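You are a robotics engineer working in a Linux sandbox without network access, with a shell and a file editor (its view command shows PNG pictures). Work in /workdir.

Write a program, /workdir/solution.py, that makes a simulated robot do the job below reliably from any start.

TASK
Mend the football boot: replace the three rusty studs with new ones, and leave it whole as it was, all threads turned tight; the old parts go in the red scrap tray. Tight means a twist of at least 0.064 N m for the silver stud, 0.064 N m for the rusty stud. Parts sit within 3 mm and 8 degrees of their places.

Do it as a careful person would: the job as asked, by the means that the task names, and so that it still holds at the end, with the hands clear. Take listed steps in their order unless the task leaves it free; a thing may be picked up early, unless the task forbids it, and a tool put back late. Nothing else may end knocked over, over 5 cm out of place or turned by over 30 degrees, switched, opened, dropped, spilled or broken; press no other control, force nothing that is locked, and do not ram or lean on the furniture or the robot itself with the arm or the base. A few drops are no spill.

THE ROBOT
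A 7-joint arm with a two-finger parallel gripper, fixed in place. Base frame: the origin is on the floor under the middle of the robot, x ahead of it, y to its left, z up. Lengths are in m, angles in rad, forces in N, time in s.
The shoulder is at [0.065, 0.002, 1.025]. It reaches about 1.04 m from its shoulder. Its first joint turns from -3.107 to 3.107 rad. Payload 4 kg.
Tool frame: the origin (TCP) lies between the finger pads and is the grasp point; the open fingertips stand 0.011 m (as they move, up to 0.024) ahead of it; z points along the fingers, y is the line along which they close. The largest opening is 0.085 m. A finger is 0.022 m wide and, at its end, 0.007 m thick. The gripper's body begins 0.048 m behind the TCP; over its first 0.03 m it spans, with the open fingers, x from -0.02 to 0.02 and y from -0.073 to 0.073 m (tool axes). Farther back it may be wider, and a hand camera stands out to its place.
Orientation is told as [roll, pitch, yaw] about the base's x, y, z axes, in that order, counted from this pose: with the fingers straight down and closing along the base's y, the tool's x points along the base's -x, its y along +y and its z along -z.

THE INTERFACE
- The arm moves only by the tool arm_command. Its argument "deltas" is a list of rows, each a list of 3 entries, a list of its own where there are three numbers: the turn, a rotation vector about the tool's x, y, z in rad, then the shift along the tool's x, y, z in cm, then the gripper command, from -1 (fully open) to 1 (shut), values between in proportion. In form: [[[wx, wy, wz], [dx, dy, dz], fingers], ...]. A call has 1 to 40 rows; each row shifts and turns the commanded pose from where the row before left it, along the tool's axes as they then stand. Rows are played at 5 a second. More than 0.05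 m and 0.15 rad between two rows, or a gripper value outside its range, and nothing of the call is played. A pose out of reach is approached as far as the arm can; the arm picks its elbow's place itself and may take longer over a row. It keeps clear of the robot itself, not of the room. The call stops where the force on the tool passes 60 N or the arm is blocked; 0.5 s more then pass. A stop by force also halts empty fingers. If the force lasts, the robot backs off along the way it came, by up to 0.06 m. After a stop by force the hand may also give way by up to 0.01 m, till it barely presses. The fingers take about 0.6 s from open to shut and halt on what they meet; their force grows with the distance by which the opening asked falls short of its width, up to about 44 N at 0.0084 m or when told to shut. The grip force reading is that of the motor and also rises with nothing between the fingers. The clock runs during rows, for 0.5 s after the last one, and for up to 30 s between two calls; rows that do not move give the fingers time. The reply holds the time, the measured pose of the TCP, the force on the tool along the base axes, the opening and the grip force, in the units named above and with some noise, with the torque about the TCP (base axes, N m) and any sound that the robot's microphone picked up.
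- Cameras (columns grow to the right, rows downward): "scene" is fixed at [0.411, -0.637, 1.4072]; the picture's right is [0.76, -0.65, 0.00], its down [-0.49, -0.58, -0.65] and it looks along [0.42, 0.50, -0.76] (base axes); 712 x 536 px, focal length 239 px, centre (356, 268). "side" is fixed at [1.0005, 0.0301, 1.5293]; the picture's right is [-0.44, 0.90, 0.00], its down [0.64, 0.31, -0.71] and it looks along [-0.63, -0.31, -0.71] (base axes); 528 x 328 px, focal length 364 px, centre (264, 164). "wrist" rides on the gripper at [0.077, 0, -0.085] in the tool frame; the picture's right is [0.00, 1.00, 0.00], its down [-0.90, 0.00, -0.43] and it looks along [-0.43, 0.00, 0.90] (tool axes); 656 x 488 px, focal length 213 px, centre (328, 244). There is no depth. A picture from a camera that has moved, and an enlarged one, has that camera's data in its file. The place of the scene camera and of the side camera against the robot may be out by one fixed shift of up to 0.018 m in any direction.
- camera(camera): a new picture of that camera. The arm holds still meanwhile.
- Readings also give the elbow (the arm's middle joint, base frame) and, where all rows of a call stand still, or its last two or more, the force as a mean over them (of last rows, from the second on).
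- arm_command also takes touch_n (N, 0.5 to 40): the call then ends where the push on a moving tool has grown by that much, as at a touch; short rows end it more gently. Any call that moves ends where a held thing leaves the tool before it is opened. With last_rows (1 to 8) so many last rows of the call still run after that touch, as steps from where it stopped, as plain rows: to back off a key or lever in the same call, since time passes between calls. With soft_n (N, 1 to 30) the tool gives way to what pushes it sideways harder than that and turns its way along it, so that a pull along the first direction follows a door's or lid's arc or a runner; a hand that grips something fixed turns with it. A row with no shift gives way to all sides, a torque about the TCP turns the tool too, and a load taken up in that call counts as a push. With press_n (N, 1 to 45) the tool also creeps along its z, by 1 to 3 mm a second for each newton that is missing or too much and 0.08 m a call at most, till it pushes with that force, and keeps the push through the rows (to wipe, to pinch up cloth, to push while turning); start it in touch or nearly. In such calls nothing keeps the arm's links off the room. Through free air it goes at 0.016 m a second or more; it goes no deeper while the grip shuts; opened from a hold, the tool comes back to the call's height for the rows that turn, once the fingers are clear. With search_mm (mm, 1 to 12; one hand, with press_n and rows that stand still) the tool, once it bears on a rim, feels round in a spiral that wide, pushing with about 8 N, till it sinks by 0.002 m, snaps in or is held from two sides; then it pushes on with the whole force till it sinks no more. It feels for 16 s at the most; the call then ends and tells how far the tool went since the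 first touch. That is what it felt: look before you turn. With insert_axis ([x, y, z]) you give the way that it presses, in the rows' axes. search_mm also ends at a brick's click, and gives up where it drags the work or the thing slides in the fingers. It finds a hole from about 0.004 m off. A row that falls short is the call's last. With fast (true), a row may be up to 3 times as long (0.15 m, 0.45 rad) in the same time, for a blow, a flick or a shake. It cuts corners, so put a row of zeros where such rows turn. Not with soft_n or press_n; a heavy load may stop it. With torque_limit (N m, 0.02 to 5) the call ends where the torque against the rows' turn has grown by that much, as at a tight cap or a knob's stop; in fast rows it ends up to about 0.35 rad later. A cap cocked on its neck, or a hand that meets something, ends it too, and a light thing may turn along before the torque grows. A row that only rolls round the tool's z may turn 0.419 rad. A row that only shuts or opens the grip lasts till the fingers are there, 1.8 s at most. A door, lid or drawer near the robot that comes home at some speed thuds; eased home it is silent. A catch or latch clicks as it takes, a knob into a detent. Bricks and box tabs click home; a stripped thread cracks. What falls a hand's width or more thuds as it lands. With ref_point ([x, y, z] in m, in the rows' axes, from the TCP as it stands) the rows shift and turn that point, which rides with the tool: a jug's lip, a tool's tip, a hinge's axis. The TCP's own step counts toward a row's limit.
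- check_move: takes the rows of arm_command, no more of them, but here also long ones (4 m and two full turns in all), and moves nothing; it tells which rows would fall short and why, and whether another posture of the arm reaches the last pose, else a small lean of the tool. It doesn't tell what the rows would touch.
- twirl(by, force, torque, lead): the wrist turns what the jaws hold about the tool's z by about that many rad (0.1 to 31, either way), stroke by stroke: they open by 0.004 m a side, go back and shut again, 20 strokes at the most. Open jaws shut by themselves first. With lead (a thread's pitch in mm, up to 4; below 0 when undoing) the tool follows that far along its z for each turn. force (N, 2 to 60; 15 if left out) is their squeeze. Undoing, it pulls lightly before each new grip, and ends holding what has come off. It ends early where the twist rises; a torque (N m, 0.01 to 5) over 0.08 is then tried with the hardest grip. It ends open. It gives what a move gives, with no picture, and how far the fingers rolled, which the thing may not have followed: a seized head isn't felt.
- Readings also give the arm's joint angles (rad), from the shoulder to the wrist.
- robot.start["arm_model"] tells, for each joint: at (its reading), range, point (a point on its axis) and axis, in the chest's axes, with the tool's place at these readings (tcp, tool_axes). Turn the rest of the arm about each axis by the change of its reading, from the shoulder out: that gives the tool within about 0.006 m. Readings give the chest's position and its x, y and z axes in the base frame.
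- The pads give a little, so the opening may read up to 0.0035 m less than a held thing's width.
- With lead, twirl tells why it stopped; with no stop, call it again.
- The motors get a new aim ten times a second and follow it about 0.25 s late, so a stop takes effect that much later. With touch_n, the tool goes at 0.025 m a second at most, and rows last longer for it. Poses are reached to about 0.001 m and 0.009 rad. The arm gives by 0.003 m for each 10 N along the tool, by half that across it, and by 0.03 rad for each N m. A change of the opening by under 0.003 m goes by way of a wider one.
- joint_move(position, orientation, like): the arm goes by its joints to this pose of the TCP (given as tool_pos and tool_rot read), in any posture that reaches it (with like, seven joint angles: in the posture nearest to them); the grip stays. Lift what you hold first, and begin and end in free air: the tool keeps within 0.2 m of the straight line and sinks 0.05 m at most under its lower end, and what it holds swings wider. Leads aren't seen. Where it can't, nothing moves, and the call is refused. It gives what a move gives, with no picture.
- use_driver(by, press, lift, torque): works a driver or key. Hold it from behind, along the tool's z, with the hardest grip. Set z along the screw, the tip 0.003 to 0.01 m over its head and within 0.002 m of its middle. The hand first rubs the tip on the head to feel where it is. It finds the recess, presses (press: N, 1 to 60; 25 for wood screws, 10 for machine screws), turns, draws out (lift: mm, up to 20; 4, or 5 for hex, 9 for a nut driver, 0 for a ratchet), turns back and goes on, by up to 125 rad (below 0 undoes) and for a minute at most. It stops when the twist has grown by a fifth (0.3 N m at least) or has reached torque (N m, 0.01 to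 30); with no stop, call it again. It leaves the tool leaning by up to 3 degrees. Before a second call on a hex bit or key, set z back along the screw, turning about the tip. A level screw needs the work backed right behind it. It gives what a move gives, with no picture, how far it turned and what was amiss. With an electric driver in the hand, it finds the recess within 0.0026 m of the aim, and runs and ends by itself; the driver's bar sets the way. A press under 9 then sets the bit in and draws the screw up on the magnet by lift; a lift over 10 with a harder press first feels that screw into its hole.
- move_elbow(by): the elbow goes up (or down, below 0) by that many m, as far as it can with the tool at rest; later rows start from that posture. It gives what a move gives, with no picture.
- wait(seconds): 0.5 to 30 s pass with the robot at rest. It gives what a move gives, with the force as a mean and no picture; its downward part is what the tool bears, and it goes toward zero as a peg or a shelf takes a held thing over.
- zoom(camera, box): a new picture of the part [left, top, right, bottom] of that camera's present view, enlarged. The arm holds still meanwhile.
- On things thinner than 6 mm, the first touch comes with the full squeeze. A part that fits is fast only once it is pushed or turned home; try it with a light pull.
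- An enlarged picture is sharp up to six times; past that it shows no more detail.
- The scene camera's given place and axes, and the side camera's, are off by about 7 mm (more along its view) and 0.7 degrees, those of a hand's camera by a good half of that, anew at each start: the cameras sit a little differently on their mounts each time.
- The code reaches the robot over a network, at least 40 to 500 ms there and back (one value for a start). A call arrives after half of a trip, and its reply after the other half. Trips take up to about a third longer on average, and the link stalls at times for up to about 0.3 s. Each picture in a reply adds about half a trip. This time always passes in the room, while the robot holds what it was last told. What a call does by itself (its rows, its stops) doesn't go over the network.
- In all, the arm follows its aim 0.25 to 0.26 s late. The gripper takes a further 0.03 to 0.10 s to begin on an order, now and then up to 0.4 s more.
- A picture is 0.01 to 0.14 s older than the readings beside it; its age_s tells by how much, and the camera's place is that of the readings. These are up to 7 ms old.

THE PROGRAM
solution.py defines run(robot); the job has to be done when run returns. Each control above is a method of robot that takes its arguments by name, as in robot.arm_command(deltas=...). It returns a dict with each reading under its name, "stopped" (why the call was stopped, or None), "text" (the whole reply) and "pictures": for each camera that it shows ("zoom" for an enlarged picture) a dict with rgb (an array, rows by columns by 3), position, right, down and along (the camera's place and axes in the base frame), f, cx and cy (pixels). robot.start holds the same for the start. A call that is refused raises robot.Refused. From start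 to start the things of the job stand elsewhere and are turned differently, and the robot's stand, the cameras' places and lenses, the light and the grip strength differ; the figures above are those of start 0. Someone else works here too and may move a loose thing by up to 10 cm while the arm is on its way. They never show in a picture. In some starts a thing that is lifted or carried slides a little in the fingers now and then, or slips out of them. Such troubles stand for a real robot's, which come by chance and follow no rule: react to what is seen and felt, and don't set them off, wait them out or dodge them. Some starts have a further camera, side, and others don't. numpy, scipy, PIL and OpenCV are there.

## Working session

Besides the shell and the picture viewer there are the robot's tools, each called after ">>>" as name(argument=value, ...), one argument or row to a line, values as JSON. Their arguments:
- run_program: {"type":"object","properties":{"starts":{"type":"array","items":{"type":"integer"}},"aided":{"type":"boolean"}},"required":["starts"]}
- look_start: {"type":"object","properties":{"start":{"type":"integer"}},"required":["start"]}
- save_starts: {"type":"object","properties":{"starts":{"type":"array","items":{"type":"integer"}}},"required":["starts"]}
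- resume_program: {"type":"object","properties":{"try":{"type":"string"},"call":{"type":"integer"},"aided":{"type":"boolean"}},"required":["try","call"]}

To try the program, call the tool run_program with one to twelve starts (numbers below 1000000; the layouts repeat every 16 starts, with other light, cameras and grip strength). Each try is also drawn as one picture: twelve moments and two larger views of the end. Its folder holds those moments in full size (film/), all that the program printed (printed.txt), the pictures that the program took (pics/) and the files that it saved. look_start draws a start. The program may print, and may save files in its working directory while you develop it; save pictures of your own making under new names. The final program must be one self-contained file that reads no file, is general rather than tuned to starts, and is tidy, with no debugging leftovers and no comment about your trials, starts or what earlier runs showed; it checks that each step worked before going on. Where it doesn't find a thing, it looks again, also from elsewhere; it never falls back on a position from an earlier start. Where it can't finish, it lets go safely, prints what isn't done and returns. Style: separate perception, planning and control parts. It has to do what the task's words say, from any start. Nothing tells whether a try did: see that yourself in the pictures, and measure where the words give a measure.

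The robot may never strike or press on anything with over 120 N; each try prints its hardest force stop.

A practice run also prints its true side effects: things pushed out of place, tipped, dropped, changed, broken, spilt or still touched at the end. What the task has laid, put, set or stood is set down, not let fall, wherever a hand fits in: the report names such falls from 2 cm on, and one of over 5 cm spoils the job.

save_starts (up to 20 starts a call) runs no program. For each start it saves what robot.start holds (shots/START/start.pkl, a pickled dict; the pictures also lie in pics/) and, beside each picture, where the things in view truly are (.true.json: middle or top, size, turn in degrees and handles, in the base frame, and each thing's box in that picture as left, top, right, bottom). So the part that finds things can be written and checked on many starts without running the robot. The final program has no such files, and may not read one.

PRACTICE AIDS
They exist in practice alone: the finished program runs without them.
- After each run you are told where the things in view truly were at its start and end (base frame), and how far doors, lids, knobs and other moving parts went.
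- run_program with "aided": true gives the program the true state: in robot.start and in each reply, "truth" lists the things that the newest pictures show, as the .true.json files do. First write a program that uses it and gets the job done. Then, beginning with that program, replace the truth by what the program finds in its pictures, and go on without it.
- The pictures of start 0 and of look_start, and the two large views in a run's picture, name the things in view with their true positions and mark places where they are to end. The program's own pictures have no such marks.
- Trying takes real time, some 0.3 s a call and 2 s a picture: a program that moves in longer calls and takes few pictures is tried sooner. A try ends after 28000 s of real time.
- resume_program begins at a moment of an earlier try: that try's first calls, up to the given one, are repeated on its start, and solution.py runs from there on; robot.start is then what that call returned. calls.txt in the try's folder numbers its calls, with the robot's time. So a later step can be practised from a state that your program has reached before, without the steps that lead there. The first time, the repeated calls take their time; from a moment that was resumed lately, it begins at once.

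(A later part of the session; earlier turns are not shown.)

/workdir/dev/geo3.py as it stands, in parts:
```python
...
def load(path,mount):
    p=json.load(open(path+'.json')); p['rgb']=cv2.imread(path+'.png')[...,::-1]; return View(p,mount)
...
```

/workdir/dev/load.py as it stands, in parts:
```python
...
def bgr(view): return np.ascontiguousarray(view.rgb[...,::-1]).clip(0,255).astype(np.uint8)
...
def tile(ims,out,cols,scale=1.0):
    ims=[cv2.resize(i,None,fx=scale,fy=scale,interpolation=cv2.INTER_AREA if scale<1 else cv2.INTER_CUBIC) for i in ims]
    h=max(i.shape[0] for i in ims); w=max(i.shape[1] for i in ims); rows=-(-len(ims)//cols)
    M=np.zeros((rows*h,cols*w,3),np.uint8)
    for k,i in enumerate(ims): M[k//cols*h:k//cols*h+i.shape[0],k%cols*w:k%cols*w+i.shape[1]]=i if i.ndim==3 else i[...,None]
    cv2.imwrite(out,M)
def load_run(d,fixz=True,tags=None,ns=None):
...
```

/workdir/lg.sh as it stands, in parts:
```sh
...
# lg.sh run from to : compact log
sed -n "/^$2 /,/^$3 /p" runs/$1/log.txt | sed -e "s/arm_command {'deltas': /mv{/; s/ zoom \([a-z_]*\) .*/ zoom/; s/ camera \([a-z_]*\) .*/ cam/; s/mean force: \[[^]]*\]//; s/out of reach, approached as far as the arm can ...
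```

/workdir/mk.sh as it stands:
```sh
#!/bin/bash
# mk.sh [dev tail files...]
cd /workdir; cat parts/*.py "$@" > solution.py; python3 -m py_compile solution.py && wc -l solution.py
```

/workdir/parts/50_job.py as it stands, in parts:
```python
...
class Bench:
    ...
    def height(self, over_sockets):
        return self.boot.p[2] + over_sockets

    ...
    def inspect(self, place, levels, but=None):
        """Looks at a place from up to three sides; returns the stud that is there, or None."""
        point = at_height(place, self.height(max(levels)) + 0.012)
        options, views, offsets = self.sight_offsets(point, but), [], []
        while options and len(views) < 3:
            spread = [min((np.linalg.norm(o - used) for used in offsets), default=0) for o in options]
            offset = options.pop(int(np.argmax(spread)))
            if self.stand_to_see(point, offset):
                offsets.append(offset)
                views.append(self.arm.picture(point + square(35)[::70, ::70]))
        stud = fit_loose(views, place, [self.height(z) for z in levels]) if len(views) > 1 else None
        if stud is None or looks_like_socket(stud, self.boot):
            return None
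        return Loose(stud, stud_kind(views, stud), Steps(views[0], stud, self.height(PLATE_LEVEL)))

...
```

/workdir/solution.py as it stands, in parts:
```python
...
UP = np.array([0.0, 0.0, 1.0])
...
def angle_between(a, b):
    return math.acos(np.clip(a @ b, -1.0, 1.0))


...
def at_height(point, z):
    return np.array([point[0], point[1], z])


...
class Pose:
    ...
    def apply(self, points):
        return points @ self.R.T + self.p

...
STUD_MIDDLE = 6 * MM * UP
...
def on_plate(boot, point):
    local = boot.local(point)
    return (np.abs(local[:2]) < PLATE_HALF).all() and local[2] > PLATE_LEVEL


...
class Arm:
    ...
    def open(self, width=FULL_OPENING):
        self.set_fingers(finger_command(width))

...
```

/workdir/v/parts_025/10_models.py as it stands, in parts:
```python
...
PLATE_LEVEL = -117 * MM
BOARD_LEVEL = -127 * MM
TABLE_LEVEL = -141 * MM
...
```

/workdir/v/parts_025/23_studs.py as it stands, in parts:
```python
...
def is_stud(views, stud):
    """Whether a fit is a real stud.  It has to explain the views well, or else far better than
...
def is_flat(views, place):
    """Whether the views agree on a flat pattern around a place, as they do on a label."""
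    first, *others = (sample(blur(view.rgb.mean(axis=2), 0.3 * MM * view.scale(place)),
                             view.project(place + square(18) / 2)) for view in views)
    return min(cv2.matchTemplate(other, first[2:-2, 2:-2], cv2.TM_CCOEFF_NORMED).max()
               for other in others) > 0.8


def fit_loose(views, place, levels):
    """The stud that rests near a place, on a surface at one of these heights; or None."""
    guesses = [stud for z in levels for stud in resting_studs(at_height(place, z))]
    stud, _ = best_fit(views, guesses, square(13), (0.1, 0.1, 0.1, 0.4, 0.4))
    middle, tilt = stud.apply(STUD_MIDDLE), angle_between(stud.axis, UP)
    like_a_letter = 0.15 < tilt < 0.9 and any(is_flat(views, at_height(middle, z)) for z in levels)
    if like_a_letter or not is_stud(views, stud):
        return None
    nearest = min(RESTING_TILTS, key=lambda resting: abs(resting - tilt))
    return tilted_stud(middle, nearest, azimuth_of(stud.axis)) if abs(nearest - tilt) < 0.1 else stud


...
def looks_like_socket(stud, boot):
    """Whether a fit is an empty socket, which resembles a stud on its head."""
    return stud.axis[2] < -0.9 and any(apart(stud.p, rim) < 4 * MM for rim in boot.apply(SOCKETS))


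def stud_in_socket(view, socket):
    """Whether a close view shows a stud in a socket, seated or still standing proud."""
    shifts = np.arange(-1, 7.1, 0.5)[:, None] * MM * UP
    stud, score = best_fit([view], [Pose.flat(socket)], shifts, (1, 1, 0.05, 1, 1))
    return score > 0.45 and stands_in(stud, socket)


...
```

```bash
cd /workdir && sed -n '384,440p' runs/029_start40/log.txt | grep -vE "^   e|arm_command" | cut -c1-200; grep -E "^UNDER" runs/029_start40/log.txt | tail -2; sed -n '140,152p' runs/029_start39/log.txt | sed -e "s/arm_command {'deltas': /mv{/; s/, / /g; s/ F \[[^]]*\] T \[[^]]*\]//"| cut -c1-220
```

```text
178 zoom pick_up {'camera': 'wrist', 'box': [268.59, 212.844, 392.718, 305.183]}
  = fit_again 0.22 moved [-1.1, 1.5, 0.0] [429.7, -413.5, 776.9] tilt 38.0 true s d=[-1.3, 1.5, 0.9] tilt 39 0.1s
!! pick_up a stud is no longer where it was seen
>> recover []
>> search ['silver', 1, [0.431, -0.415, 0.777]]
>> look_at_boot []
182 zoom look_at_boot {'camera': 'wrist', 'box': [44.455, 0.0, 620.152, 428.262]}
  = fit_boot 0.99 n 275 moved [0.1, -0.3, 0.0] 0.05 at [490.9, -392.4, 881.5] 0.0s
>> survey ['', 'silver', [0.431, -0.415, 0.777]]
184 zoom survey {'camera': 'wrist', 'box': [143.88, 0.0, 510.297, 272.579]}
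  = survey 1 views 4 spots [399.0, -326.7] [312.7, -384.6] [291.4, -493.5] [278.0, -504.1] 0.1s
>> inspect [[0.291, -0.493, 0.773], '']
186 zoom inspect {'camera': 'wrist', 'box': [273.049, 95.177, 389.93, 182.125]}
188 zoom inspect {'camera': 'wrist', 'box': [195.047, 154.939, 304.38, 236.272]}
190 zoom inspect {'camera': 'wrist', 'box': [352.94, 162.458, 462.274, 243.791]}
  = is_stud False 3 views 0.26 chance 0.22 [280.7, -506.9, 750.4] tilt 60.1 true s d=[-33.3, -120.9, -15.6] tilt 0 0.2s
>> inspect [[0.278, -0.504, 0.773], '']
192 zoom inspect {'camera': 'wrist', 'box': [273.259, 95.332, 389.07, 181.483]}
194 zoom inspect {'camera': 'wrist', 'box': [194.487, 157.233, 303.82, 238.567]}
196 zoom inspect {'camera': 'wrist', 'box': [354.968, 160.334, 464.302, 241.668]}
  = is_stud False 3 views 0.37 chance 0.19 [280.3, -510.4, 751.8] tilt 55.6 true s d=[-33.7, -124.4, -14.2] tilt 0 0.2s
>> survey ['', 'silver', [0.431, -0.415, 0.777], [[-0.106, 0.106, -0.0], [0.106, -0.106, 0.0]]]
198 zoom survey {'camera': 'wrist', 'box': [187.378, 29.838, 468.093, 238.662]}
200 zoom survey {'camera': 'wrist', 'box': [190.207, 120.061, 474.164, 331.297]}
  = survey 2 views 12 spots [431.5, -416.4] [399.0, -328.7] [619.6, -430.7] [529.7, -519.0] [580.7, -463.9] [314.8, -391.6] 0.1s
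>> inspect [[0.431, -0.416, 0.773], '']
202 zoom inspect {'camera': 'wrist', 'box': [430.519, 121.717, 540.362, 203.429]}
UNDER [([58.6, -26.2, -105.5], 39)] 1
UNDER [([58.3, -26.4, -105.5], 39)] 0
  = fit_held 0.66 p [-1.7 0.0 24.4] was [-0.4 0.0 23.1] slant 0.006 was 0.000 [292.3 -481.4 798.0] tilt 0.3 true s d=[-0.7 0.6 -0.0] tilt 1 0.4s
>> look_at_boot []
76 mv{34} t 166.5 [0.4722 -0.3738 0.9731] [-0.004 0.003 2.356] w 0.0186 q [-0.648 0.639 0.178 1.194 -0.113 1.316 0.035] 
   e [-0.1 -0.4 -1.3] [4.0 3.0 -0.3] 
77 zoom look_at_boot {'camera': 'wrist' 'box': [57.333 0.0 600.956 404.402]}
  = fit_boot 0.98 n 272 moved [0.2 0.1 0.0] 0.03 at [526.6 -428.5 881.8] 0.0s
PLACE 40 -28 0.7
78 mv{22} t 171.4 [0.443 -0.3998 0.9064] [-0.009 0.629 2.326] w 0.0 q [-0.813 0.44 0.0 2.044 -0.218 0.03 0.216] heard: thud thud ; stopped in row 15: the held thing left the tool; the commanded pose is now the measured o
   e [41.1 -0.1 -80.3] [3.6 -71.0 7.2] stopped in row 15: t
>> recover []
79 mv{2} t 173.3 [0.443 -0.4003 0.9075] [-0.007 0.632 2.327] w 0.03 q [-0.813 0.438 0.0 2.044 -0.218 0.028 0.216] mean force: [0.08 -0.05 -0.3]
80 mv{4} t 175.0 [0.4298 -0.3872 0.9346] [-0.007 0.632 2.327] w 0.03 q [-0.791 0.349 0.033 2.068 -0.213 0.094 0.209] 
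   e [1.0 0.4 -0.8] [-0.0 -0.0 0.0] 
```

```bash
cd /workdir && sed -n '436,470p' runs/029_start40/log.txt | grep -vE "^   e|arm_command" | cut -c1-200 | head -12; sed -n '362,375p' runs/029_start40/log.txt | grep -vE "^   e|arm_command" | cut -c1-200
```

```text
202 zoom inspect {'camera': 'wrist', 'box': [430.519, 121.717, 540.362, 203.429]}
204 zoom inspect {'camera': 'wrist', 'box': [122.053, 130.812, 231.386, 212.146]}
206 zoom inspect {'camera': 'wrist', 'box': [107.408, 96.18, 229.135, 186.733]}
>> inspect [[0.462, -0.45, 0.773], '']
>> inspect [[0.536, -0.329, 0.773], '']
>> inspect [[0.521, -0.349, 0.773], '']
>> survey ['', 'silver', [0.431, -0.415, 0.777]]
208 zoom survey {'camera': 'wrist', 'box': [146.812, 0.0, 523.312, 280.079]}
210 zoom survey {'camera': 'wrist', 'box': [144.773, 0.0, 511.776, 273.015]}
212 zoom survey {'camera': 'wrist', 'box': [141.859, 0.0, 519.629, 281.024]}
214 zoom survey {'camera': 'wrist', 'box': [131.687, 0.0, 513.924, 284.347]}
216 zoom survey {'camera': 'wrist', 'box': [144.065, 0.0, 511.276, 273.17]}
167 zoom survey {'camera': 'wrist', 'box': [142.851, 0.0, 510.483, 273.482]}
  = survey 1 views 5 spots [430.8, -409.9] [398.4, -326.5] [312.8, -385.0] [290.7, -494.6] [277.3, -503.8] 0.1s
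>> inspect [[0.431, -0.41, 0.773], '']
169 zoom inspect {'camera': 'wrist', 'box': [169.785, 3.544, 295.823, 97.304]}
171 zoom inspect {'camera': 'wrist', 'box': [431.832, 121.101, 541.166, 202.435]}
173 zoom inspect {'camera': 'wrist', 'box': [111.353, 102.691, 220.686, 184.024]}
  = is_stud True 3 views 0.78 chance 0.10 [430.8, -415.1, 776.9] tilt 39.1 true s d=[-0.2, -0.1, 0.9] tilt 39 0.2s
UNDER [([58.6, -26.2, -105.5], 39)] 1
```

```bash
cd /workdir && grep -n "RESTING_TILTS\|PROPPED_TILTS" parts/*.py | head -4; grep -n -A4 "^def on_plate" parts/*.py; python3 - <<'EOF'
p='/workdir/parts/23_studs.py'; s=open(p).read()
s=s.replace('''    middle, tilt = stud.apply(STUD_MIDDLE), angle_between(stud.axis, UP)
    like_a_letter = 0.15 < tilt < 0.9 and any(is_flat(views, at_height(middle, z)) for z in levels)
    if like_a_letter or not is_stud(views, stud):
        return None
''','''    if not is_stud(views, stud):
        return None
    middle, tilt = stud.apply(STUD_MIDDLE), angle_between(stud.axis, UP)
''')
s=s.replace('''def stud_in_socket(view, socket):''','''def looks_like_letter(views, stud, levels):
    """Whether a fit is lettering at one of these heights, which resembles a leaning stud."""
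    return (0.15 < angle_between(stud.axis, UP) < 0.9
            and any(is_flat(views, at_height(stud.apply(STUD_MIDDLE), z)) for z in levels))


def stud_in_socket(view, socket):''')
open(p,'w').write(s)
p='/workdir/parts/50_job.py'; s=open(p).read()
old='''        stud = fit_loose(views, place, [self.height(z) for z in levels]) if len(views) > 1 else None
        if stud is None or looks_like_socket(stud, self.boot):
            return None
'''
new='''        heights = [self.height(z) for z in levels]
        stud = fit_loose(views, place, heights) if len(views) > 1 else None
        if stud is None or looks_like_socket(stud, self.boot):
            return None
        if not on_plate(self.boot, stud.p) and looks_like_letter(views, stud, heights):
            return None
'''
assert old in s
open(p,'w').write(s.replace(old,new))
EOF
./mk.sh && awk 'length>105' solution.py; grep -niE "truth|trial|debug|start [0-9]|run [0-9]" solution.py; ls runs/029_start40/ runs/029_start40/film | head -30
```

```text
parts/10_models.py:34:RESTING_TILTS = np.radians([0, 38, 90, 109.5, 180])    # on its shank, rim, waist, taper or top
parts/10_models.py:35:PROPPED_TILTS = np.radians([20, 63, 135])              # against some other thing
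parts/23_studs.py:90:    studs = [tilted_stud(place, tilt, azimuth) for tilt in (*RESTING_TILTS, *PROPPED_TILTS)
parts/23_studs.py:166:    nearest = min(RESTING_TILTS, key=lambda resting: abs(resting - tilt))
parts/32_grasp.py:213:def on_plate(boot, point):
parts/32_grasp.py-214-    local = boot.local(point)
parts/32_grasp.py-215-    return (np.abs(local[:2]) < PLATE_HALF).all() and local[2] > PLATE_LEVEL
parts/32_grasp.py-216-
parts/32_grasp.py-217-
2219 solution.py
runs/029_start40/:
calls.txt
film
film.png
log.txt
pics
printed.txt
rec.pkl
solution.py

runs/029_start40/film:
00_0s.png
01_28s.png
02_69s.png
03_96s.png
04_120s.png
05_154s.png
06_223s.png
07_280s.png
08_353s.png
09_441s.png
10_610s.png
11_705s.png
```

```bash
cd /workdir && cat > dev/t49.py <<'EOF'
exec(open('/workdir/dev/load.py').read())
boot,V=load_run('029_start40',ns=(184,206))
S=[v for v in V if v.tag=='survey']; I=[v for v in V if v.n in(202,204,206)]
st=fit_loose(I,np.array([0.431,-0.416,0.773]),[boot.p[2]+z for z in (TABLE_LEVEL,BOARD_LEVEL,PLATE_LEVEL)])
print(st.apply(STUD_MIDDLE),math.degrees(angle_between(st.axis,UP)),on_plate(boot,st.p),looks_like_letter(I,st,[boot.p[2]+z for z in (TABLE_LEVEL,BOARD_LEVEL,PLATE_LEVEL)]))
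tile([bgr(v) for v in S[:2]+I[:2]],'/workdir/v/a.png',2,0.8)
EOF
python3 dev/t49.py
```

```text
[ 0.4307 -0.4152  0.7768] 38.00000000000003 True True
```

View /workdir/v/a.png

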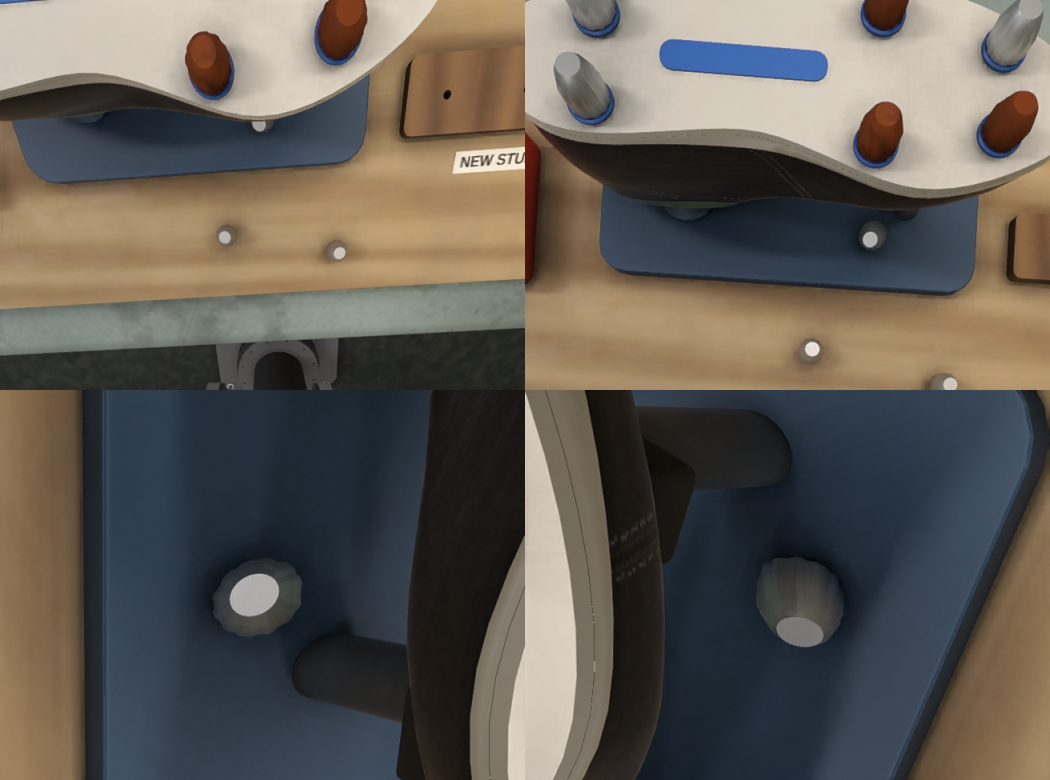

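```bash
cd /workdir && cat parts/00_head.py parts/10_models.py parts/32_grasp.py
```

```text
"""Replace the three rusty studs of a football boot with new ones.

The file has four parts: models of the things, perception, planning and control.
The job itself, at the end, strings them together.  Units are m, rad, N and N m.
"""
import collections
import functools
import itertools
import math
from dataclasses import dataclass

import cv2
import numpy as np
from scipy import ndimage
from scipy.optimize import least_squares
from scipy.spatial.transform import Rotation

MM = 0.001
UP = np.array([0.0, 0.0, 1.0])
FINGERS_DOWN = np.diag([-1.0, 1.0, -1.0])


class Trouble(Exception):
    """A step did not work out."""
    weight = 1                 # how many of the step's attempts that uses up


class NotFound(Trouble):
    """A thorough search has been in vain."""
    weight = 3


def unit(v):
    return np.asarray(v, float) / np.linalg.norm(v)


def wrap(angle):
    return (angle + math.pi) % math.tau - math.pi


def level(azimuth):
    """The horizontal unit vector that points along an azimuth."""
    return np.array([math.cos(azimuth), math.sin(azimuth), 0.0])


def azimuth_of(v):
    return math.atan2(v[1], v[0])


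def angle_between(a, b):
    return math.acos(np.clip(a @ b, -1.0, 1.0))


def apart(a, b):
    """The horizontal distance between two points."""
    return math.hypot(a[0] - b[0], a[1] - b[1])


def at_height(point, z):
    return np.array([point[0], point[1], z])


def turn(vector):
    """The rotation matrix of a rotation vector."""
    return Rotation.from_rotvec(vector).as_matrix()


def turn_vector(matrix):
    return Rotation.from_matrix(matrix).as_rotvec()


def swing(a, b):
    """The rotation vector that takes the unit vector a to b by the shortest way."""
    normal = np.cross(a, b)
    size = np.linalg.norm(normal)
    if size < 1e-9:
        return np.array([angle_between(a, b), 0.0, 0.0])
    return normal / size * angle_between(a, b)


def grid(xs, ys, z=0.0):
    """An array (rows, columns, 3) of points on a horizontal plane."""
    x, y = np.meshgrid(xs, ys)
    return np.stack([x, y, np.full_like(x, z, dtype=float)], axis=-1)


def square(span):
    """Horizontal shifts of up to `span` mm, 1 mm apart."""
    return grid(*[np.arange(-span, span + 1) * MM] * 2)


@dataclass(frozen=True, eq=False)
class Pose:
    """A place p and a rotation matrix R."""
    p: np.ndarray
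    R: np.ndarray

    @staticmethod
    def flat(p, heading=0.0):
        return Pose(np.asarray(p, float), turn(heading * UP))

    @staticmethod
    def along(p, axis):
        return Pose(np.asarray(p, float), turn(swing(UP, axis)))

    @property
    def axis(self):
        return self.R[:, 2]

    @property
    def heading(self):
        return azimuth_of(self.R[:, 0])

    def apply(self, points):
        return points @ self.R.T + self.p

    def local(self, points):
        return (points - self.p) @ self.R

    def shifted(self, by):
        return Pose(self.p + by, self.R)

    def inverse(self):
        return Pose(-self.p @ self.R, self.R.T)

    def gap(self, other):
        """The distance to another pose, in which a turn counts with a lever of 15 cm."""
        return np.linalg.norm(other.p - self.p) + 0.15 * np.linalg.norm(turn_vector(self.R.T @ other.R))

    def __matmul__(self, other):
        return Pose(self.apply(other.p), self.R @ other.R)


# ======================================================================================
# Models: the shapes of the things and of the hand
# ======================================================================================

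def lathe(profile, count=36):
    """Points on the solid that a profile of (height, radius) pairs in mm sweeps about z."""
    a = np.arange(count) * math.tau / count
    return MM * np.vstack([np.column_stack([r * np.cos(a), r * np.sin(a), np.full(count, z)])
                           for z, r in profile])


def cuboid(xs, ys, zs, spacing):
    """Points on the faces of a box that is given by its spans in mm."""
    ticks = [np.linspace(a, b, 2 + int(abs(b - a) / spacing)) for a, b in (xs, ys, zs)]
    points = np.array(list(itertools.product(*ticks)))
    on_face = (points == points.min(axis=0)) | (points == points.max(axis=0))
    return MM * points[on_face.any(axis=1)]


# A stud's frame: the origin is under the middle of its head, z runs to the head's top.
STUD_RADIUS = 9.4 * MM
STUD_WAIST = 9.3 * MM          # the height of the head's straight part, which is gripped
STUD_HEIGHT = 18 * MM
SHANK_LENGTH = 6 * MM
THREAD_PITCH_MM = 0.8
THREAD_TURN = 6 * math.tau     # from the thread's first bite to the seat
HEAD = lathe([(0, 9.25), (9, 9.25), (15.7, 6.9), (18, 5.1)])
HEAD_TOP = lathe([(18, 5.1)])
HEAD_BASE = lathe([(0, 9.25)])
SHANK = lathe([(0, 2.4), (-6, 2.4)], 16)
SHANK_CORE = lathe([(-1.5, 1.3), (-3, 1.3), (-4.5, 1.3)], 6)
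STUD = np.vstack([HEAD[::3], SHANK[::2]])
STUD_MIDDLE = 6 * MM * UP
RESTING_TILTS = np.radians([0, 38, 90, 109.5, 180])    # on its shank, rim, waist, taper or top
PROPPED_TILTS = np.radians([20, 63, 135])              # against some other thing

# The boot's frame: the origin is level with the sockets' rims, x runs to the toe.
SOCKETS = MM * np.array([(-94, -20, 0), (-94, 20, 0), (36, -30, 0), (36, 31, 0),
                         (93, -21, 0), (93, 19, 0)])
SOCKET_RING = lathe([(-2, 10.45), (-0.6, 10.45), (0, 9.75)])
SOLE_LEVEL = -2.4 * MM
STRIPE_MIDDLE = np.array([-26.5 * MM, 5 * MM, SOLE_LEVEL])
STRIPE_LENGTH = 77.7 * MM
STRIPE = np.vstack([STRIPE_MIDDLE + lathe([(0, 7)]) + [end * 31.85 * MM, 0, 0]
                    for end in (-1, 1)])
SOLE_EDGES = MM * np.array([       # x, left edge, right edge
    (-138, 0, 0), (-130, 19, -19), (-120, 27, -27), (-100, 33, -33), (-60, 34, -30),
    (-20, 37, -27), (0, 40, -32), (40, 46, -45), (60, 46, -47), (80, 41, -45),
    (100, 33, -37), (120, 21, -25), (138, 0, 0)])
BOOT_WAIST = MM * np.array([-18, 5, -10])    # where the sole is narrow enough to be gripped
WAIST_WIDTH = 68 * MM
PLATE_HALF = MM * np.array([140, 60])        # the foot of the boot's stand

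# The board that the boot stands on, across the boot's frame, and the levels in that frame.
BOARD_MIDDLE = -20 * MM
BOARD_HALF_WIDTH = 150 * MM
PLATE_LEVEL = -117 * MM
BOARD_LEVEL = -127 * MM
TABLE_LEVEL = -141 * MM

# The tray's frame: the origin is under the middle of its floor, x runs along it.
TRAY_HALF = MM * np.array([65, 55])
TRAY_FLOOR = 4 * MM
TRAY_RIM = 28 * MM

# The hand, in the tool frame.
FULL_OPENING = 85 * MM
PAD_HALF_WIDTH = 11 * MM
CAMERA = Pose(np.array([0.077, 0.0, -0.085]),
              np.array([[0.0, -0.9028, -0.43], [1.0, 0.0, 0.0], [0.0, -0.43, 0.9028]]))
PALM = cuboid((-20, 20), (-43, 43), (-100, -48), 14)
HAND_BODY = np.vstack([
    PALM,
    cuboid((-55, -32), (-18, 18), (-120, -83), 12),
    cuboid((65, 98), (-22, 22), (-115, -83), 12),
    cuboid((35, 78), (-45, 45), (-165, -143), 20),
    lathe([(z, 38) for z in range(-100, -150, -15)], 16),
    lathe([(z, 48) for z in range(-160, -370, -25)], 12)])


def fingertip(opening):
    """How far the fingertips stand ahead of the TCP."""
    return (24 - 13 * (opening / FULL_OPENING) ** 2) * MM


def finger_parts(opening):
    """The convex parts of both fingers at an opening: pads, their backing and the links."""
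    h, tip = opening / 2 / MM, fingertip(opening) / MM
    parts = [cuboid((-11, 11), (h, h + 7), (tip - 38, tip), 5),
             cuboid((-11, 11), (h + 7, h + 13), (tip - 38, tip - 5.5), 8),
             cuboid((-14, 14), (h, h + 28), (tip - 58, tip - 38), 10),
             cuboid((-18, 18), (10, 64 + h / 4), (-80, tip - 62), 14)]
    return parts + [part * [1, -1, 1] for part in parts]


def hand_points(opening, held=None):
    """Points on the hand, and on the stud that it holds."""
    parts = finger_parts(opening) + [HAND_BODY]
    return np.vstack(parts if held is None else parts + [held.apply(STUD)])


# ======================================================================================
# Planning: taking studs up and putting them down
# ======================================================================================

APPROACH_OPENING = 30 * MM
HOVER = 32 * MM
SOCKET_LEAN = 0.3              # the most that the hand may lean when it sets a stud in
STANDING_LEAN = 0.8            # and when it stands one up on the board


def slant(held):
    """The angle by which the hand leans when the stud that it holds is upright."""
    return angle_between(held.axis, -UP)


def hovering(reach, pose, direction, height=HOVER):
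    return reach.leant_in(pose.shifted(height * direction))


@dataclass(frozen=True, eq=False)
class Grip:
    """A way to hold a stud: its width between the pads, and the points in its frame
    (midway between the pads) that they must cover."""
    width: float
    core: np.ndarray
    extra_cost: float

    @property
    def opening(self):
        return self.width + APPROACH_OPENING - 2 * STUD_RADIUS


ACROSS = Grip(2 * STUD_RADIUS, np.linspace(0.5 * MM, STUD_WAIST - 0.5 * MM, 12)[:, None] * UP, 0.0)
ENDWISE = Grip(STUD_HEIGHT + SHANK_LENGTH, STUD_MIDDLE + lathe([(0, 4)], 12), 0.8)
ASKEW = Grip(26 * MM, ENDWISE.core, 5.0)


def grip_of(held):
    return ENDWISE if lengthwise(held) else ACROSS


@functools.cache
def finger_ends(grip):
    """Points on the ends of the fingers, both open for a grip and shut on the stud."""
    points = np.vstack(finger_parts(grip.width) + finger_parts(grip.opening))
    return points[points[:, 2] > -12 * MM]


def shank_lead(held):
    """How far the shank's end reaches beyond the fingers when the held stud is upright."""
    return held.local(finger_ends(ACROSS))[:, 2].min() + SHANK_LENGTH


def ready_for_socket(held):
    return slant(held) < SOCKET_LEAN + 0.06 and shank_lead(held) > 1 * MM


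def grasp_axes(stud):
    """The grips that a resting stud allows, each with the hand's orientations for it."""
    all_round = [level(a) for a in np.arange(24) * math.tau / 24]
    if abs(stud.axis[2]) > 0.9:
        closings = [(ACROSS, stud.R @ y) for y in all_round]
    else:
        closings = [(ACROSS, turn(roll * stud.axis) @ unit(np.cross(UP, stud.axis)))
                    for roll in np.add.outer([0, math.pi], [0, -0.08, 0.08, -0.16, 0.16]).ravel()]
        closings += [(ENDWISE, stud.axis), (ENDWISE, -stud.axis)] + [(ASKEW, y) for y in all_round]
    leans = np.outer([-1, 1], [0.03, 0.06, 0.1, 0.15, 0.2, 0.28, 0.4, 0.55, 0.7, 0.8, 0.9]).ravel()
    for grip, y in closings:
        for lean in (0.0, *leans):
            z = turn(lean * y) @ unit(y[2] * y - UP)
            yield grip, np.column_stack([np.cross(y, z), y, z])


def handling_cost(stud, R, to_be_fitted):
    """How much work is left after a stud has been taken up with this orientation."""
    lean, angle = angle_between(R[:, 2], -UP), angle_between(R[:, 2], -stud.axis)
    if not to_be_fitted:
        return lean
    if angle < STANDING_LEAN:
        return angle + 0.6 * (angle > SOCKET_LEAN)
    to_lay_down = abs(angle - math.pi / 2)
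    return 3.0 + 0.5 * lean + to_lay_down + 3.0 * (to_lay_down > STANDING_LEAN)


def grasp_options(reach, stud, to_be_fitted):
    """The poses in which the pads would hold a stud and stay clear of the ground, as
    (cost, grip, pose), the cheapest first."""
    ground = stud.apply(STUD)[:, 2].min()
    options = []
    for grip, R in grasp_axes(stud):
        core, tip = stud.apply(grip.core), fingertip(grip.width)
        central = Pose(core.mean(axis=0) - tip * R[:, 2], R)
        if not reach.allows(central, 1.0):
            continue
        effort = (handling_cost(stud, R, to_be_fitted) + grip.extra_cost
                  + 0.03 * abs(reach.wrist(central)[2]))
        lowest = central.apply(finger_ends(grip))[:, 2].min()
        held = central.inverse() @ stud
        lead = shank_lead(held) if to_be_fitted and slant(held) < STANDING_LEAN else math.inf
        for depth, aside in itertools.product((1.5, 3, 4.5, 6.5), (0, -3, 3, -6, 6)):
            shift = R @ [aside * MM, 0, depth * MM]
            pose = central.shifted(shift)
            x, _, z = pose.local(core).T
            overlap = ((np.abs(x) < PAD_HALF_WIDTH) & (z < tip)).mean()
            if lowest + shift[2] > ground + 1.8 * MM and overlap > 0.6:
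                cost = (effort + 0.025 * abs(aside) + 0.03 * abs(depth - 4.5) + 0.5 * (1 - overlap)
                        + 0.06 * max(0.0, 2 - (lead + shift @ stud.axis) / MM))
                options.append((cost, grip, pose))
    return sorted(options, key=lambda option: option[0])


def plan_grasp(reach, space, stud, steps, to_be_fitted, failed=()):
    """The best grip and pose to take up a stud with, or None; `failed` are poses tried in vain."""
    bodies = {grip: hand_points(grip.opening) for grip in (ACROSS, ENDWISE, ASKEW)}
    best_cost, best, hopeless = math.inf, None, set()
    for cost, grip, pose in grasp_options(reach, stud, to_be_fitted):
        if cost >= best_cost:
            break
        if pose.R.tobytes() in hopeless:
            continue
        gap = steps.clearance(pose.apply(finger_ends(grip))) / MM
        cost += 0.12 * np.clip(6 - gap, 0, 6) + 0.7 * np.clip(2 - gap, 0, 30)
        cost += sum(4 * max(0.0, 1 - pose.gap(other) / 0.08) for other in failed)
        if cost >= best_cost:
            continue
        above = hovering(reach, pose, -pose.axis)
        if not (reach.allows(pose) and reach.allows(above, 0.5)
                and pose.apply(HAND_BODY)[:, 2].min() > space.ground):
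            continue
        clearance = space.clearance([pose, pose.shifted(-HOVER / 2 * pose.axis), above], bodies[grip])
        cost += 0.06 * max(0.0, 10 - clearance / MM)
        if clearance < -6 * MM:
            hopeless.add(pose.R.tobytes())
        elif clearance > 1.5 * MM and cost < best_cost:
            best_cost, best = cost, (grip, pose)
    return best


def resting_pose(reach, held, attitude, heading, place):
    """The hand's pose that sets the held stud down on a place: "upright", "lying" or
    "as held".  The heading turns the hand about the vertical."""
    axis = FINGERS_DOWN @ held.axis
    wanted = {"upright": UP, "as held": axis, "lying": unit(axis * [1, 1, 0] + [1e-6, 0, 0])}[attitude]
    pose = Pose(np.zeros(3), turn(heading * UP) @ turn(swing(axis, wanted)) @ FINGERS_DOWN)
    lowest = pose.apply(np.vstack([held.apply(STUD), finger_ends(grip_of(held))]))[:, 2].min()
    foot = at_height((pose @ held).apply(STUD_MIDDLE), lowest)
    return reach.leant_in(pose.shifted(place - foot), place)


def plan_placement(reach, space, hand, held, attitude, places, most_tilt):
    """The best of the ways to set the held stud down on one of the places, which are given
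    in order of preference; returns the place and the hand's heading, or None."""
    body = hand_points(grip_of(held).opening)
    spin = reach.wrist(hand)[2]
    best_cost, best = math.inf, None
    for rank, place in enumerate(places):
        lowest = max(space.ground - 15 * MM, place[2] + 15 * MM)
        for heading in np.arange(24) * math.tau / 24:
            if 0.02 * rank >= best_cost:
                return best
            pose = resting_pose(reach, held, attitude, heading, place)
            above = hovering(reach, pose, UP)
            stud = pose @ held
            tilt = {"upright": angle_between(stud.axis, UP), "lying": abs(stud.axis[2]),
                    "as held": angle_between(pose.axis, -UP)}[attitude]
            roll = reach.wrist(pose)[2]
            cost = 0.02 * rank + 10 * tilt + 0.1 * abs(roll) + 0.03 * abs(roll - spin)
            if (tilt > most_tilt or cost >= best_cost or not reach.allows(pose)
                    or not reach.allows(above, 0.5)
                    or pose.apply(HAND_BODY)[:, 2].min() < lowest):
                continue
            poses = [pose, above]
            if attitude == "lying":
                again = steep_grasp(stud)
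                if not all(reach.allows(p) for p in (again, again.shifted(-HOVER * again.axis))):
                    continue
                poses.append(again)
            clearance = space.clearance(poses, body)
            cost += 0.05 * max(0.0, 20 - clearance / MM)
            if clearance > 2 * MM and cost < best_cost:
                best_cost, best = cost, (place, heading)
    return best


def tray_places(tray, board, taken):
    """Places in the tray, the best first: away from those that are taken, and over the board,
    since a tray that juts out would tip."""
    def drawback(place):
        jut = abs(board.local(place)[1] - BOARD_MIDDLE) - (BOARD_HALF_WIDTH - 20 * MM)
        room = min([apart(place, other) for other in taken] + [0.03])
        return apart(place, tray.p) / 4 + max(jut, 0.0) - 2 * room

    places = tray.apply(grid([-0.032, 0.0, 0.032], [0.0, -0.018, 0.018], TRAY_FLOOR))
    return sorted(places.reshape(-1, 3), key=drawback)


def turning_pose(reach, socket):
    """The hand's pose for turning the stud in a socket, with the fingertips just clear of the rim."""
    return reach.leant_in(reach.compose(socket + (fingertip(ACROSS.width) + 4 * MM) * UP, 0.0), socket)


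def steep_grasp(stud):
    """The hand's pose that takes up a lying stud so that it can be stood on its shank."""
    z = unit(-1.2 * stud.axis - UP)
    y = unit(np.cross(z, UP))
    return Pose(stud.p - 18 * MM * z, np.column_stack([np.cross(y, z), y, z]))


# ======================================================================================
# Planning: sliding the boot out of the way
# ======================================================================================

def on_plate(boot, point):
    local = boot.local(point)
    return (np.abs(local[:2]) < PLATE_HALF).all() and local[2] > PLATE_LEVEL


def boot_grasp(reach, boot):
    """The hand's pose that holds the boot across its waist."""
    waist = boot.apply(BOOT_WAIST)
    spin = (boot.heading - reach.bearing(waist) + math.pi / 2) % math.pi - math.pi / 2
    return reach.leant_in(reach.compose(waist, spin))


def boot_places(reach, boot, board, tray, studs):
    """Poses to either side of the boot's, the nearest first, in which it would stand on the
    board within reach, clear of the tray and of the loose studs at these points."""
    taken = tray.apply(grid(*np.linspace(-TRAY_HALF, TRAY_HALF, 9).T, TRAY_RIM / 2)).reshape(-1, 3)
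    others = np.vstack([taken] + [stud for stud in studs if not on_plate(boot, stud)])
    for shift in (-45, 45, -65, 65, -85, -100):
        place = boot.shifted(shift * MM * boot.R[:, 1])
        if (abs(board.local(place.p)[1] - BOARD_MIDDLE) < BOARD_HALF_WIDTH - PLATE_HALF[1] - 5 * MM
                and angle_between(boot_grasp(reach, place).axis, -UP) < 0.03
                and Space(boot_blocks(place, []), 0.0).distance(others).min() > 18 * MM):
            yield place
```

```bash
cd /workdir && cat parts/20_view.py parts/21_boot.py parts/22_tray.py; python3 - <<'EOF'
import ast,re,collections
s=open('/workdir/solution.py').read(); t=ast.parse(s)
names=[n.name for n in ast.walk(t) if isinstance(n,(ast.FunctionDef,ast.ClassDef))]
names+=[x.id for n in t.body if isinstance(n,ast.Assign) for g in n.targets for x in ast.walk(g) if isinstance(x,ast.Name)]
names+=[a.asname or a.name for n in t.body if isinstance(n,(ast.Import,ast.ImportFrom)) for a in n.names]
print('unused:',[n for n in set(names) if len(re.findall(r'\b'+n+r'\b',s))<2])
EOF
```

```text
# ======================================================================================
# Perception: pictures and outlines
# ======================================================================================

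class View:
    """A picture from the hand's camera.  `mount` is the camera's mounting error in its
    own axes: three shifts and a rotation vector."""

    def __init__(self, picture, mount, tool=None, opening=FULL_OPENING):
        self.picture = picture
        self.tool = tool
        self.opening = opening
        self.rgb = np.asarray(picture["rgb"], np.float32)
        self.f = picture["f"]
        self.centre = np.array([picture["cx"], picture["cy"]]) - 0.5
        self.set_mount(mount)

    def set_mount(self, mount):
        axes = np.array([self.picture[k] for k in ("right", "down", "along")], float)
        self.position = np.asarray(self.picture["position"], float) + mount[:3] @ axes
        self.axes = turn(mount[3:]) @ axes

    def depth(self, points):
        return (points - self.position) @ self.axes[2]

    def project(self, points):
        c = (points - self.position) @ self.axes.T
        return self.centre + self.f * c[..., :2] / np.maximum(c[..., 2:], 1e-3)

    def ray(self, pixels):
        xy = (np.asarray(pixels, float) - self.centre) / self.f
        return np.concatenate([xy, np.ones_like(xy[..., :1])], axis=-1) @ self.axes

    def on_level(self, pixels, z):
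        """Where the rays through these pixels meet the horizontal plane at z."""
        ray = self.ray(pixels)
        return self.position + ray * ((z - self.position[2]) / ray[..., 2:])

    def scale(self, point):
        """Pixels per metre at a point."""
        return self.f / max(self.depth(point), 1e-3)

    def free(self):
        """An image that is 1 where neither the hand nor the picture's border is in the way."""
        free = np.zeros(self.rgb.shape[:2], np.float32)
        free[3:-3, 3:-3] = 1
        for part in finger_parts(self.opening) + [PALM]:
            corners = np.clip(self.project(self.tool.apply(part)), -2e4, 2e4)
            cv2.fillConvexPoly(free, corners[hull_indices(corners)].astype(np.int32), 0)
        margin = 1 + 2 * round(0.8 * MM * self.scale(self.tool.p))
        return cv2.erode(free, np.ones((margin, margin), np.uint8))

    def shows(self, pixels):
        return sample(self.free, pixels) > 0.5


def sample(image, pixels):
    """Interpolated values of an image at an array of (column, row) places."""
    flat = np.asarray(pixels, np.float32).reshape(-1, 2)
    rows = -(-len(flat) // 1024)
    grid = np.resize(flat, (rows, 1024, 2))
    values = cv2.remap(image, grid, None, cv2.INTER_LINEAR, borderMode=cv2.BORDER_REPLICATE)
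    return values.reshape(rows * 1024, -1)[:len(flat)].reshape(pixels.shape[:-1] + image.shape[2:])


def blur(image, sigma):
    return cv2.GaussianBlur(image, (0, 0), sigma)


def hull_indices(pixels):
    return cv2.convexHull(pixels.astype(np.float32), returnPoints=False).ravel()


def outline(view, points, spacing):
    """The outline of a convex solid in a view: points on the solid about `spacing`
    apart, and the outward normals there in the picture."""
    pixels = view.project(points)
    ring = hull_indices(pixels)
    ring = np.append(ring, ring[0])
    steps = np.diff(pixels[ring], axis=0)
    lengths = np.linalg.norm(steps, axis=1) + 1e-9
    run = np.concatenate([[0.0], np.cumsum(lengths)])
    count = max(8, int(run[-1] / (spacing * view.scale(points.mean(axis=0)))))
    at = (np.arange(count) + 0.5) * run[-1] / count
    k = np.searchsorted(run, at) - 1
    share = ((at - run[k]) / lengths[k])[:, None]
    on_solid = points[ring[k]] * (1 - share) + points[ring[k + 1]] * share
    return on_solid, steps[k][:, ::-1] * [1, -1] / lengths[k, None]


def covered(view, points, pixels, margin=0.0):
    """Which pixels lie within the outline of a convex solid, widened by `margin` pixels."""
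    corners = view.project(points)
    corners = corners[hull_indices(corners)]
    steps = np.roll(corners, -1, axis=0) - corners
    normals = steps[:, ::-1] * [1, -1] / (np.linalg.norm(steps, axis=1, keepdims=True) + 1e-9)
    return (pixels @ normals.T - (corners * normals).sum(axis=1)).max(axis=-1) < margin


def find_edges(image, pixels, normals, reach, signed=False):
    """Search along each normal, `reach` pixels either way, for the strongest edge.
    With `signed`, only edges that get brighter outward count.
    Returns the edges' places and strengths."""
    offsets = np.arange(-reach - 1.0, reach + 1.01, 0.5)
    profile = sample(image, pixels[:, None] + offsets[:, None] * normals[:, None])
    slope = profile[:, 2:] - profile[:, :-2]
    if not signed:
        slope = np.linalg.norm(slope, axis=2)
    offsets = offsets[1:-1]
    best = 1 + np.argmax((slope * (1 - 0.3 * (offsets / reach) ** 2))[:, 1:-1], axis=1)
    before, peak, after = (slope[np.arange(len(best)), best + i] for i in (-1, 0, 1))
    shift = np.clip(0.5 * (before - after) / np.minimum(before - 2 * peak + after, -1e-6), -1, 1)
    return pixels + (offsets[best] + 0.5 * shift)[:, None] * normals, peak


# ======================================================================================
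# Perception: the boot
# ======================================================================================

def blueness(rgb):
    return (rgb[..., 2] - rgb[..., 0]) / (rgb[..., 2] + rgb[..., 0] + 20)


def on_sole(points):
    """Which points, given in the boot's frame, lie within the sole's outline."""
    x, left, right = SOLE_EDGES.T
    return ((points[..., 1] < np.interp(points[..., 0], x, left))
            & (points[..., 1] > np.interp(points[..., 0], x, right)))


def sole_likeness(view, boot):
    """How well a pose explains the picture: white on the sole, but not around it."""
    points = grid(np.arange(-0.15, 0.151, 0.005), np.arange(-0.06, 0.061, 0.004), SOLE_LEVEL)
    points = points[view.shows(view.project(boot.apply(points)))]
    pixels = view.project(boot.apply(points))
    white = on_sole(points)
    for solid in [STRIPE] + [HEAD + socket for socket in SOCKETS]:
        white &= ~covered(view, boot.apply(solid), pixels)
    if white.sum() < 300:
        return 0.0
    return np.corrcoef(white, sample(view.rgb, pixels).min(axis=1) + 1e-3 * pixels[:, 0])[0, 1]


def spot_boot(view):
    """A rough pose of the boot, from the blue stripe on its white sole; or None."""
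    labels, count = ndimage.label(blueness(blur(view.rgb, 0.6)) > 0.2)
    found = [(0.6, None)]
    for label in np.flatnonzero(np.bincount(labels.ravel())[1:] > 60) + 1:
        pixels = np.argwhere(labels == label)[:, ::-1]
        if view.ray(pixels)[:, 2].max() > -0.2:
            continue
        points = view.on_level(pixels, view.position[2] - 1.0)
        middle = points.mean(axis=0)
        _, spread, axes = np.linalg.svd(points - middle, full_matrices=False)
        if 3.5 < spread[0] / (spread[1] + 1e-9) < 8:
            drop = 0.278 * STRIPE_LENGTH / (spread[0] / math.sqrt(len(points)))
            middle = view.position + (middle - view.position) * drop
            for forward in (axes[0], -axes[0]):
                boot = Pose.flat(middle, azimuth_of(forward))
                boot = boot.shifted(-boot.R @ STRIPE_MIDDLE)
                found.append((sole_likeness(view, boot), boot))
    return max(found, key=lambda entry: entry[0])[1]


def boot_edges(view, boot, reach, hidden=()):
    """Edges of the stripe and of the sockets' rings against the white sole.
    Returns the points of the model, the pixels found for them and the normals there,
    and the number of points that were in view."""
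    brightness = blur(view.rgb[..., :2].mean(axis=2), 0.8)
    beside = boot.apply(STRIPE_MIDDLE + (STRIPE - STRIPE_MIDDLE) * [1.1, 2.0, 0])
    white = np.percentile(sample(brightness, view.project(beside)), 70)
    solids = [STRIPE] + [SOCKET_RING + socket for socket in SOCKETS]
    points, normals = map(np.vstack, zip(*(outline(view, boot.apply(s), 1.5 * MM) for s in solids)))
    pixels = view.project(points)
    seen = view.shows(pixels)
    for solid in hidden:
        seen &= ~covered(view, solid, pixels, 1.0)
    scale = view.scale(boot.p)
    edges, strength = find_edges(brightness, pixels, normals, max(reach * scale, 2.0), signed=True)
    good = seen & (strength > 0.03 * white)
    good &= sample(brightness, edges + normals * max(2.0, 1.5 * MM * scale)) > 0.6 * white
    return (boot.local(points[good]), edges[good], normals[good]), seen.sum()


def edge_gaps(view, pose, edges):
    """By how many pixels the edges of a model at a pose miss those that were found."""
    points, pixels, normals = edges
    return ((view.project(pose.apply(points)) - pixels) * normals).sum(axis=1)


def fit_boot(view, boot, studded, held=None, keep_level=True):
    """Refines the boot's pose in one view.  Returns it with its edges and with the share
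    of the visible edges that it explains."""
    free = np.array([1, 1, not keep_level, 1]) * MM
    for reach in (6 * MM, 4 * MM, 2 * MM, 1.2 * MM):
        hidden = [boot.apply(HEAD + SOCKETS[k]) for k in studded]
        if held is not None:
            hidden.append((view.tool @ held).apply(1.2 * STUD))
        edges, seen = boot_edges(view, boot, reach, hidden)
        if len(edges[0]) < 25:
            return boot, edges, 0.0

        def moved(x, start=boot):
            return Pose.flat(start.p + (x * free)[:3], start.heading + 10 * (x * free)[3])

        boot = moved(least_squares(lambda x: np.append(edge_gaps(view, moved(x), edges), 0.2 * x),
                                   np.zeros(4), loss="soft_l1", f_scale=0.5).x)
    close = np.abs(edge_gaps(view, boot, edges)) < max(0.4 * MM * view.scale(boot.p), 0.6)
    return boot, edges, close.sum() / seen


def calibrate(views, rough):
    """The boot's pose and the camera's mounting error, from views from several sides."""
    used, found = [], []
    for view in views:
        boot = spot_boot(view)
        if boot is not None:
            boot, edges, share = fit_boot(view, boot, range(len(SOCKETS)), keep_level=False)
            if share > 0.5:
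                used.append(view)
                found.append(edges)
    if len(used) < len(views) - 1:
        return None

    def gaps(x):
        for view in used:
            view.set_mount(x[4:] * MM)
        boot = Pose.flat(rough.p + x[:3] * MM, rough.heading + x[3] * MM)
        return np.concatenate([edge_gaps(v, boot, e) for v, e in zip(used, found)] + [x[4:] / 10])

    fit = least_squares(gaps, np.zeros(10), loss="soft_l1", f_scale=0.5)
    misses = np.split(np.abs(fit.fun), np.cumsum([len(edges[0]) for edges in found]))[:-1]
    if max(np.median(miss) for miss in misses) > 0.7:
        return None
    return Pose.flat(rough.p + fit.x[:3] * MM, rough.heading + fit.x[3] * MM), fit.x[4:] * MM


def rustiness(rgb):
    return (rgb[..., 0] - rgb[..., 1]) / (rgb[..., 0] + rgb[..., 1] + 10)


def socket_contents(view, boot):
    """For each socket: "rusty", "silver" or "empty"; None where the view doesn't show it."""
    contents = []
    for socket in SOCKETS:
        top, rim = (view.project(boot.apply(socket + lathe([ring]))) for ring in ((18, 3), (0, 7)))
        if view.shows(top).mean() < 0.8 or view.shows(rim).mean() < 0.8:
            contents.append(None)
        elif (blueness(sample(view.rgb, rim)) > 0.2).mean() > 0.6:
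            contents.append("empty")
        else:
            contents.append("rusty" if np.median(rustiness(sample(view.rgb, top))) > 0.2 else "silver")
    return contents


# ======================================================================================
# Perception: the tray and the ground
# ======================================================================================

def redness(rgb):
    others = rgb[..., 1:].max(axis=-1)
    return (rgb[..., 0] - others) / (rgb[..., 0] + others + 10)


def browner_than(rgb, red):
    """Which colours are those of rust rather than of the tray, of which `red` is a sample."""
    tint, usual = (np.log((c[..., 1] + 10) / (c[..., 2] + 10)) for c in (rgb, red))
    return tint > np.median(usual) + 0.26


def red_patches(view, board_z):
    """Red areas that may be the tray or part of it, the largest first.  Each comes as the
    pose that the tray would have, and whether it has the tray's full size."""
    rgb = blur(view.rgb, 0.8)
    red = redness(rgb) > 0.3
    if not red.any():
        return []
    red = ndimage.binary_opening(red & ~browner_than(rgb, rgb[red])).astype(np.uint8)
    patches = []
    for contour in cv2.findContours(red, cv2.RETR_EXTERNAL, cv2.CHAIN_APPROX_NONE)[0]:
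        if len(contour) < 40 or view.ray(contour[:, 0])[:, 2].max() > -0.25:
            continue
        rim = (view.on_level(contour[:, 0], board_z + TRAY_RIM)[:, :2] / MM).astype(np.float32)
        area = cv2.contourArea(rim) * MM ** 2 / (4 * TRAY_HALF.prod())
        middle, size, degrees = cv2.minAreaRect(rim)
        heading = math.radians(degrees + 90 * (size[1] > size[0]))
        whole = np.abs(np.sort(size)[::-1] * MM - 2 * TRAY_HALF).max() < 9 * MM
        if 0.3 < area < 2.0:
            pose = Pose.flat(at_height(np.multiply(middle, MM), board_z), heading)
            patches.append((area, pose, whole))
    return [patch[1:] for patch in sorted(patches, key=lambda patch: -patch[0])]


def in_tray(tray, point):
    """Whether a point is in the tray or just over it."""
    local = tray.local(point)
    return bool((np.abs(local[:2]) < TRAY_HALF).all() and local[2] < 4 * TRAY_RIM)


def scrap_in_tray(view, tray):
    """The middles of the rusty studs that a view from above shows in the tray."""
    spans = (np.arange(3 * MM - half, half - 3 * MM, MM) for half in TRAY_HALF)
    places = tray.apply(grid(*spans, TRAY_FLOOR + 12 * MM))
    rgb = sample(blur(view.rgb, 1.0), view.project(places))
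    brown, middles = browner_than(rgb, rgb).astype(float), []
    while (density := ndimage.gaussian_filter(brown, 5.0, mode="constant")).max() > 0.45:
        middles.append(places.reshape(-1, 3)[density.argmax()])
        brown[np.linalg.norm(places - middles[-1], axis=2) < 12 * MM] = 0
    return middles


def tray_is_there(view, tray):
    """Whether the picture is red all round inside the place where the tray's rim should be."""
    inside = cuboid((-56, 56), (-46, 46), (20, 20), 6)
    pixels = view.project(tray.apply(inside[(np.abs(inside[:, :2]) > [0.05, 0.04]).any(axis=1)]))
    rgb = sample(view.rgb, pixels)[view.shows(pixels)]
    yellowness = np.maximum(rgb[:, 1] - rgb[:, 2], 0) / (rgb[:, 0] + rgb[:, 1] + 10)
    return len(rgb) > 20 and (redness(rgb) - 1.5 * yellowness > 0.1).mean() > 0.85


def ground_marks(view, points):
    """For a grid of points 1 mm apart: the colour there without its brightness, whether
    there is a sharp edge, and whether the point is in view."""
    pixels = view.project(points)
    image = np.log(sample(blur(view.rgb, 0.4 * MM * view.scale(points.mean(axis=(0, 1)))), pixels) + 10)
    sharp = np.abs(blur(image, 0.7) - blur(image, 2.0)).max(axis=2) > 0.045
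    return -np.diff(blur(image, 1.0), axis=2), sharp, view.shows(pixels)


def commonest(tints):
    """The colour to which most of some colours are close."""
    gaps = np.linalg.norm(tints[::7, None] - tints, axis=2)
    return np.median(tints[gaps[(gaps < 0.1).sum(axis=1).argmax()] < 0.1], axis=0)


def without_specks(mask, size):
    labels, _ = ndimage.label(mask, np.ones((3, 3)))
    return mask & (np.bincount(labels.ravel())[labels] > size)


class Steps:
    """Where the ground around a stud has an edge or another colour than on most sides of it,
    and so may be a step higher, up to `top`."""
    SPAN = 60

    def __init__(self, view, stud, top):
        self.middle = at_height(stud.apply(STUD_MIDDLE), top)
        around = square(self.SPAN)
        tint, _, seen = ground_marks(view, stud.apply(STUD_MIDDLE) + around)
        beside = seen & (np.abs(np.linalg.norm(around, axis=2) - 17 * MM) < 4 * MM)
        usual = commonest(tint[beside]) if beside.any() else tint
        points = at_height(self.middle, stud.apply(STUD)[:, 2].min()) + around
        tint, sharp, seen = ground_marks(view, points)
        seen &= ~covered(view, stud.apply(STUD), view.project(points), 3 * MM * view.scale(stud.p))
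        other = np.linalg.norm(tint - usual, axis=2) > 0.14
        step = ~without_specks(~without_specks(seen & (other | sharp), 30), 300)
        step[0, 0] = True
        self.distances = MM * (ndimage.distance_transform_edt(~step)
                               - ndimage.distance_transform_edt(step)).astype(np.float32)

    def clearance(self, points):
        """How far the low ones of some points keep from the steps; negative on a step."""
        low = points[points[:, 2] < self.middle[2] + 1 * MM] - self.middle
        return sample(self.distances, low[:, :2] / MM + self.SPAN).min() if len(low) else math.inf


def open_places(views, boot):
    """Places on the board that the boot stands on with nothing else within 3.5 cm."""
    around = grid(np.arange(-400, 401) * MM, np.arange(-250, 251) * MM, BOARD_LEVEL)
    points = boot.apply(around)
    marks = [ground_marks(view, points) for view in views]
    from_plate = (np.abs(around[..., :2]) - PLATE_HALF).max(axis=2)
    beside = (from_plate > 0.01) & (from_plate < 0.04)
    wood = np.median(np.vstack([tint[seen & beside] for tint, _, seen in marks]), axis=0)
    plain = np.zeros(points.shape[:2], bool)
    for tint, sharp, seen in marks:
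        alike = seen & ~sharp & (np.linalg.norm(tint - wood, axis=2) < 0.14)
        plain |= ndimage.distance_transform_edt(np.pad(alike, 1))[1:-1, 1:-1] > 35
    return points[::20, ::20][plain[::20, ::20]]


unused: ['__matmul__']
```

```bash
cd /workdir && ./mk.sh && cp solution.py v/solution_030.py && rm -rf v/parts_030 && cp -r parts v/parts_030 && grep -c "Rec\b" solution.py
```

```text
2219 solution.py
0
```

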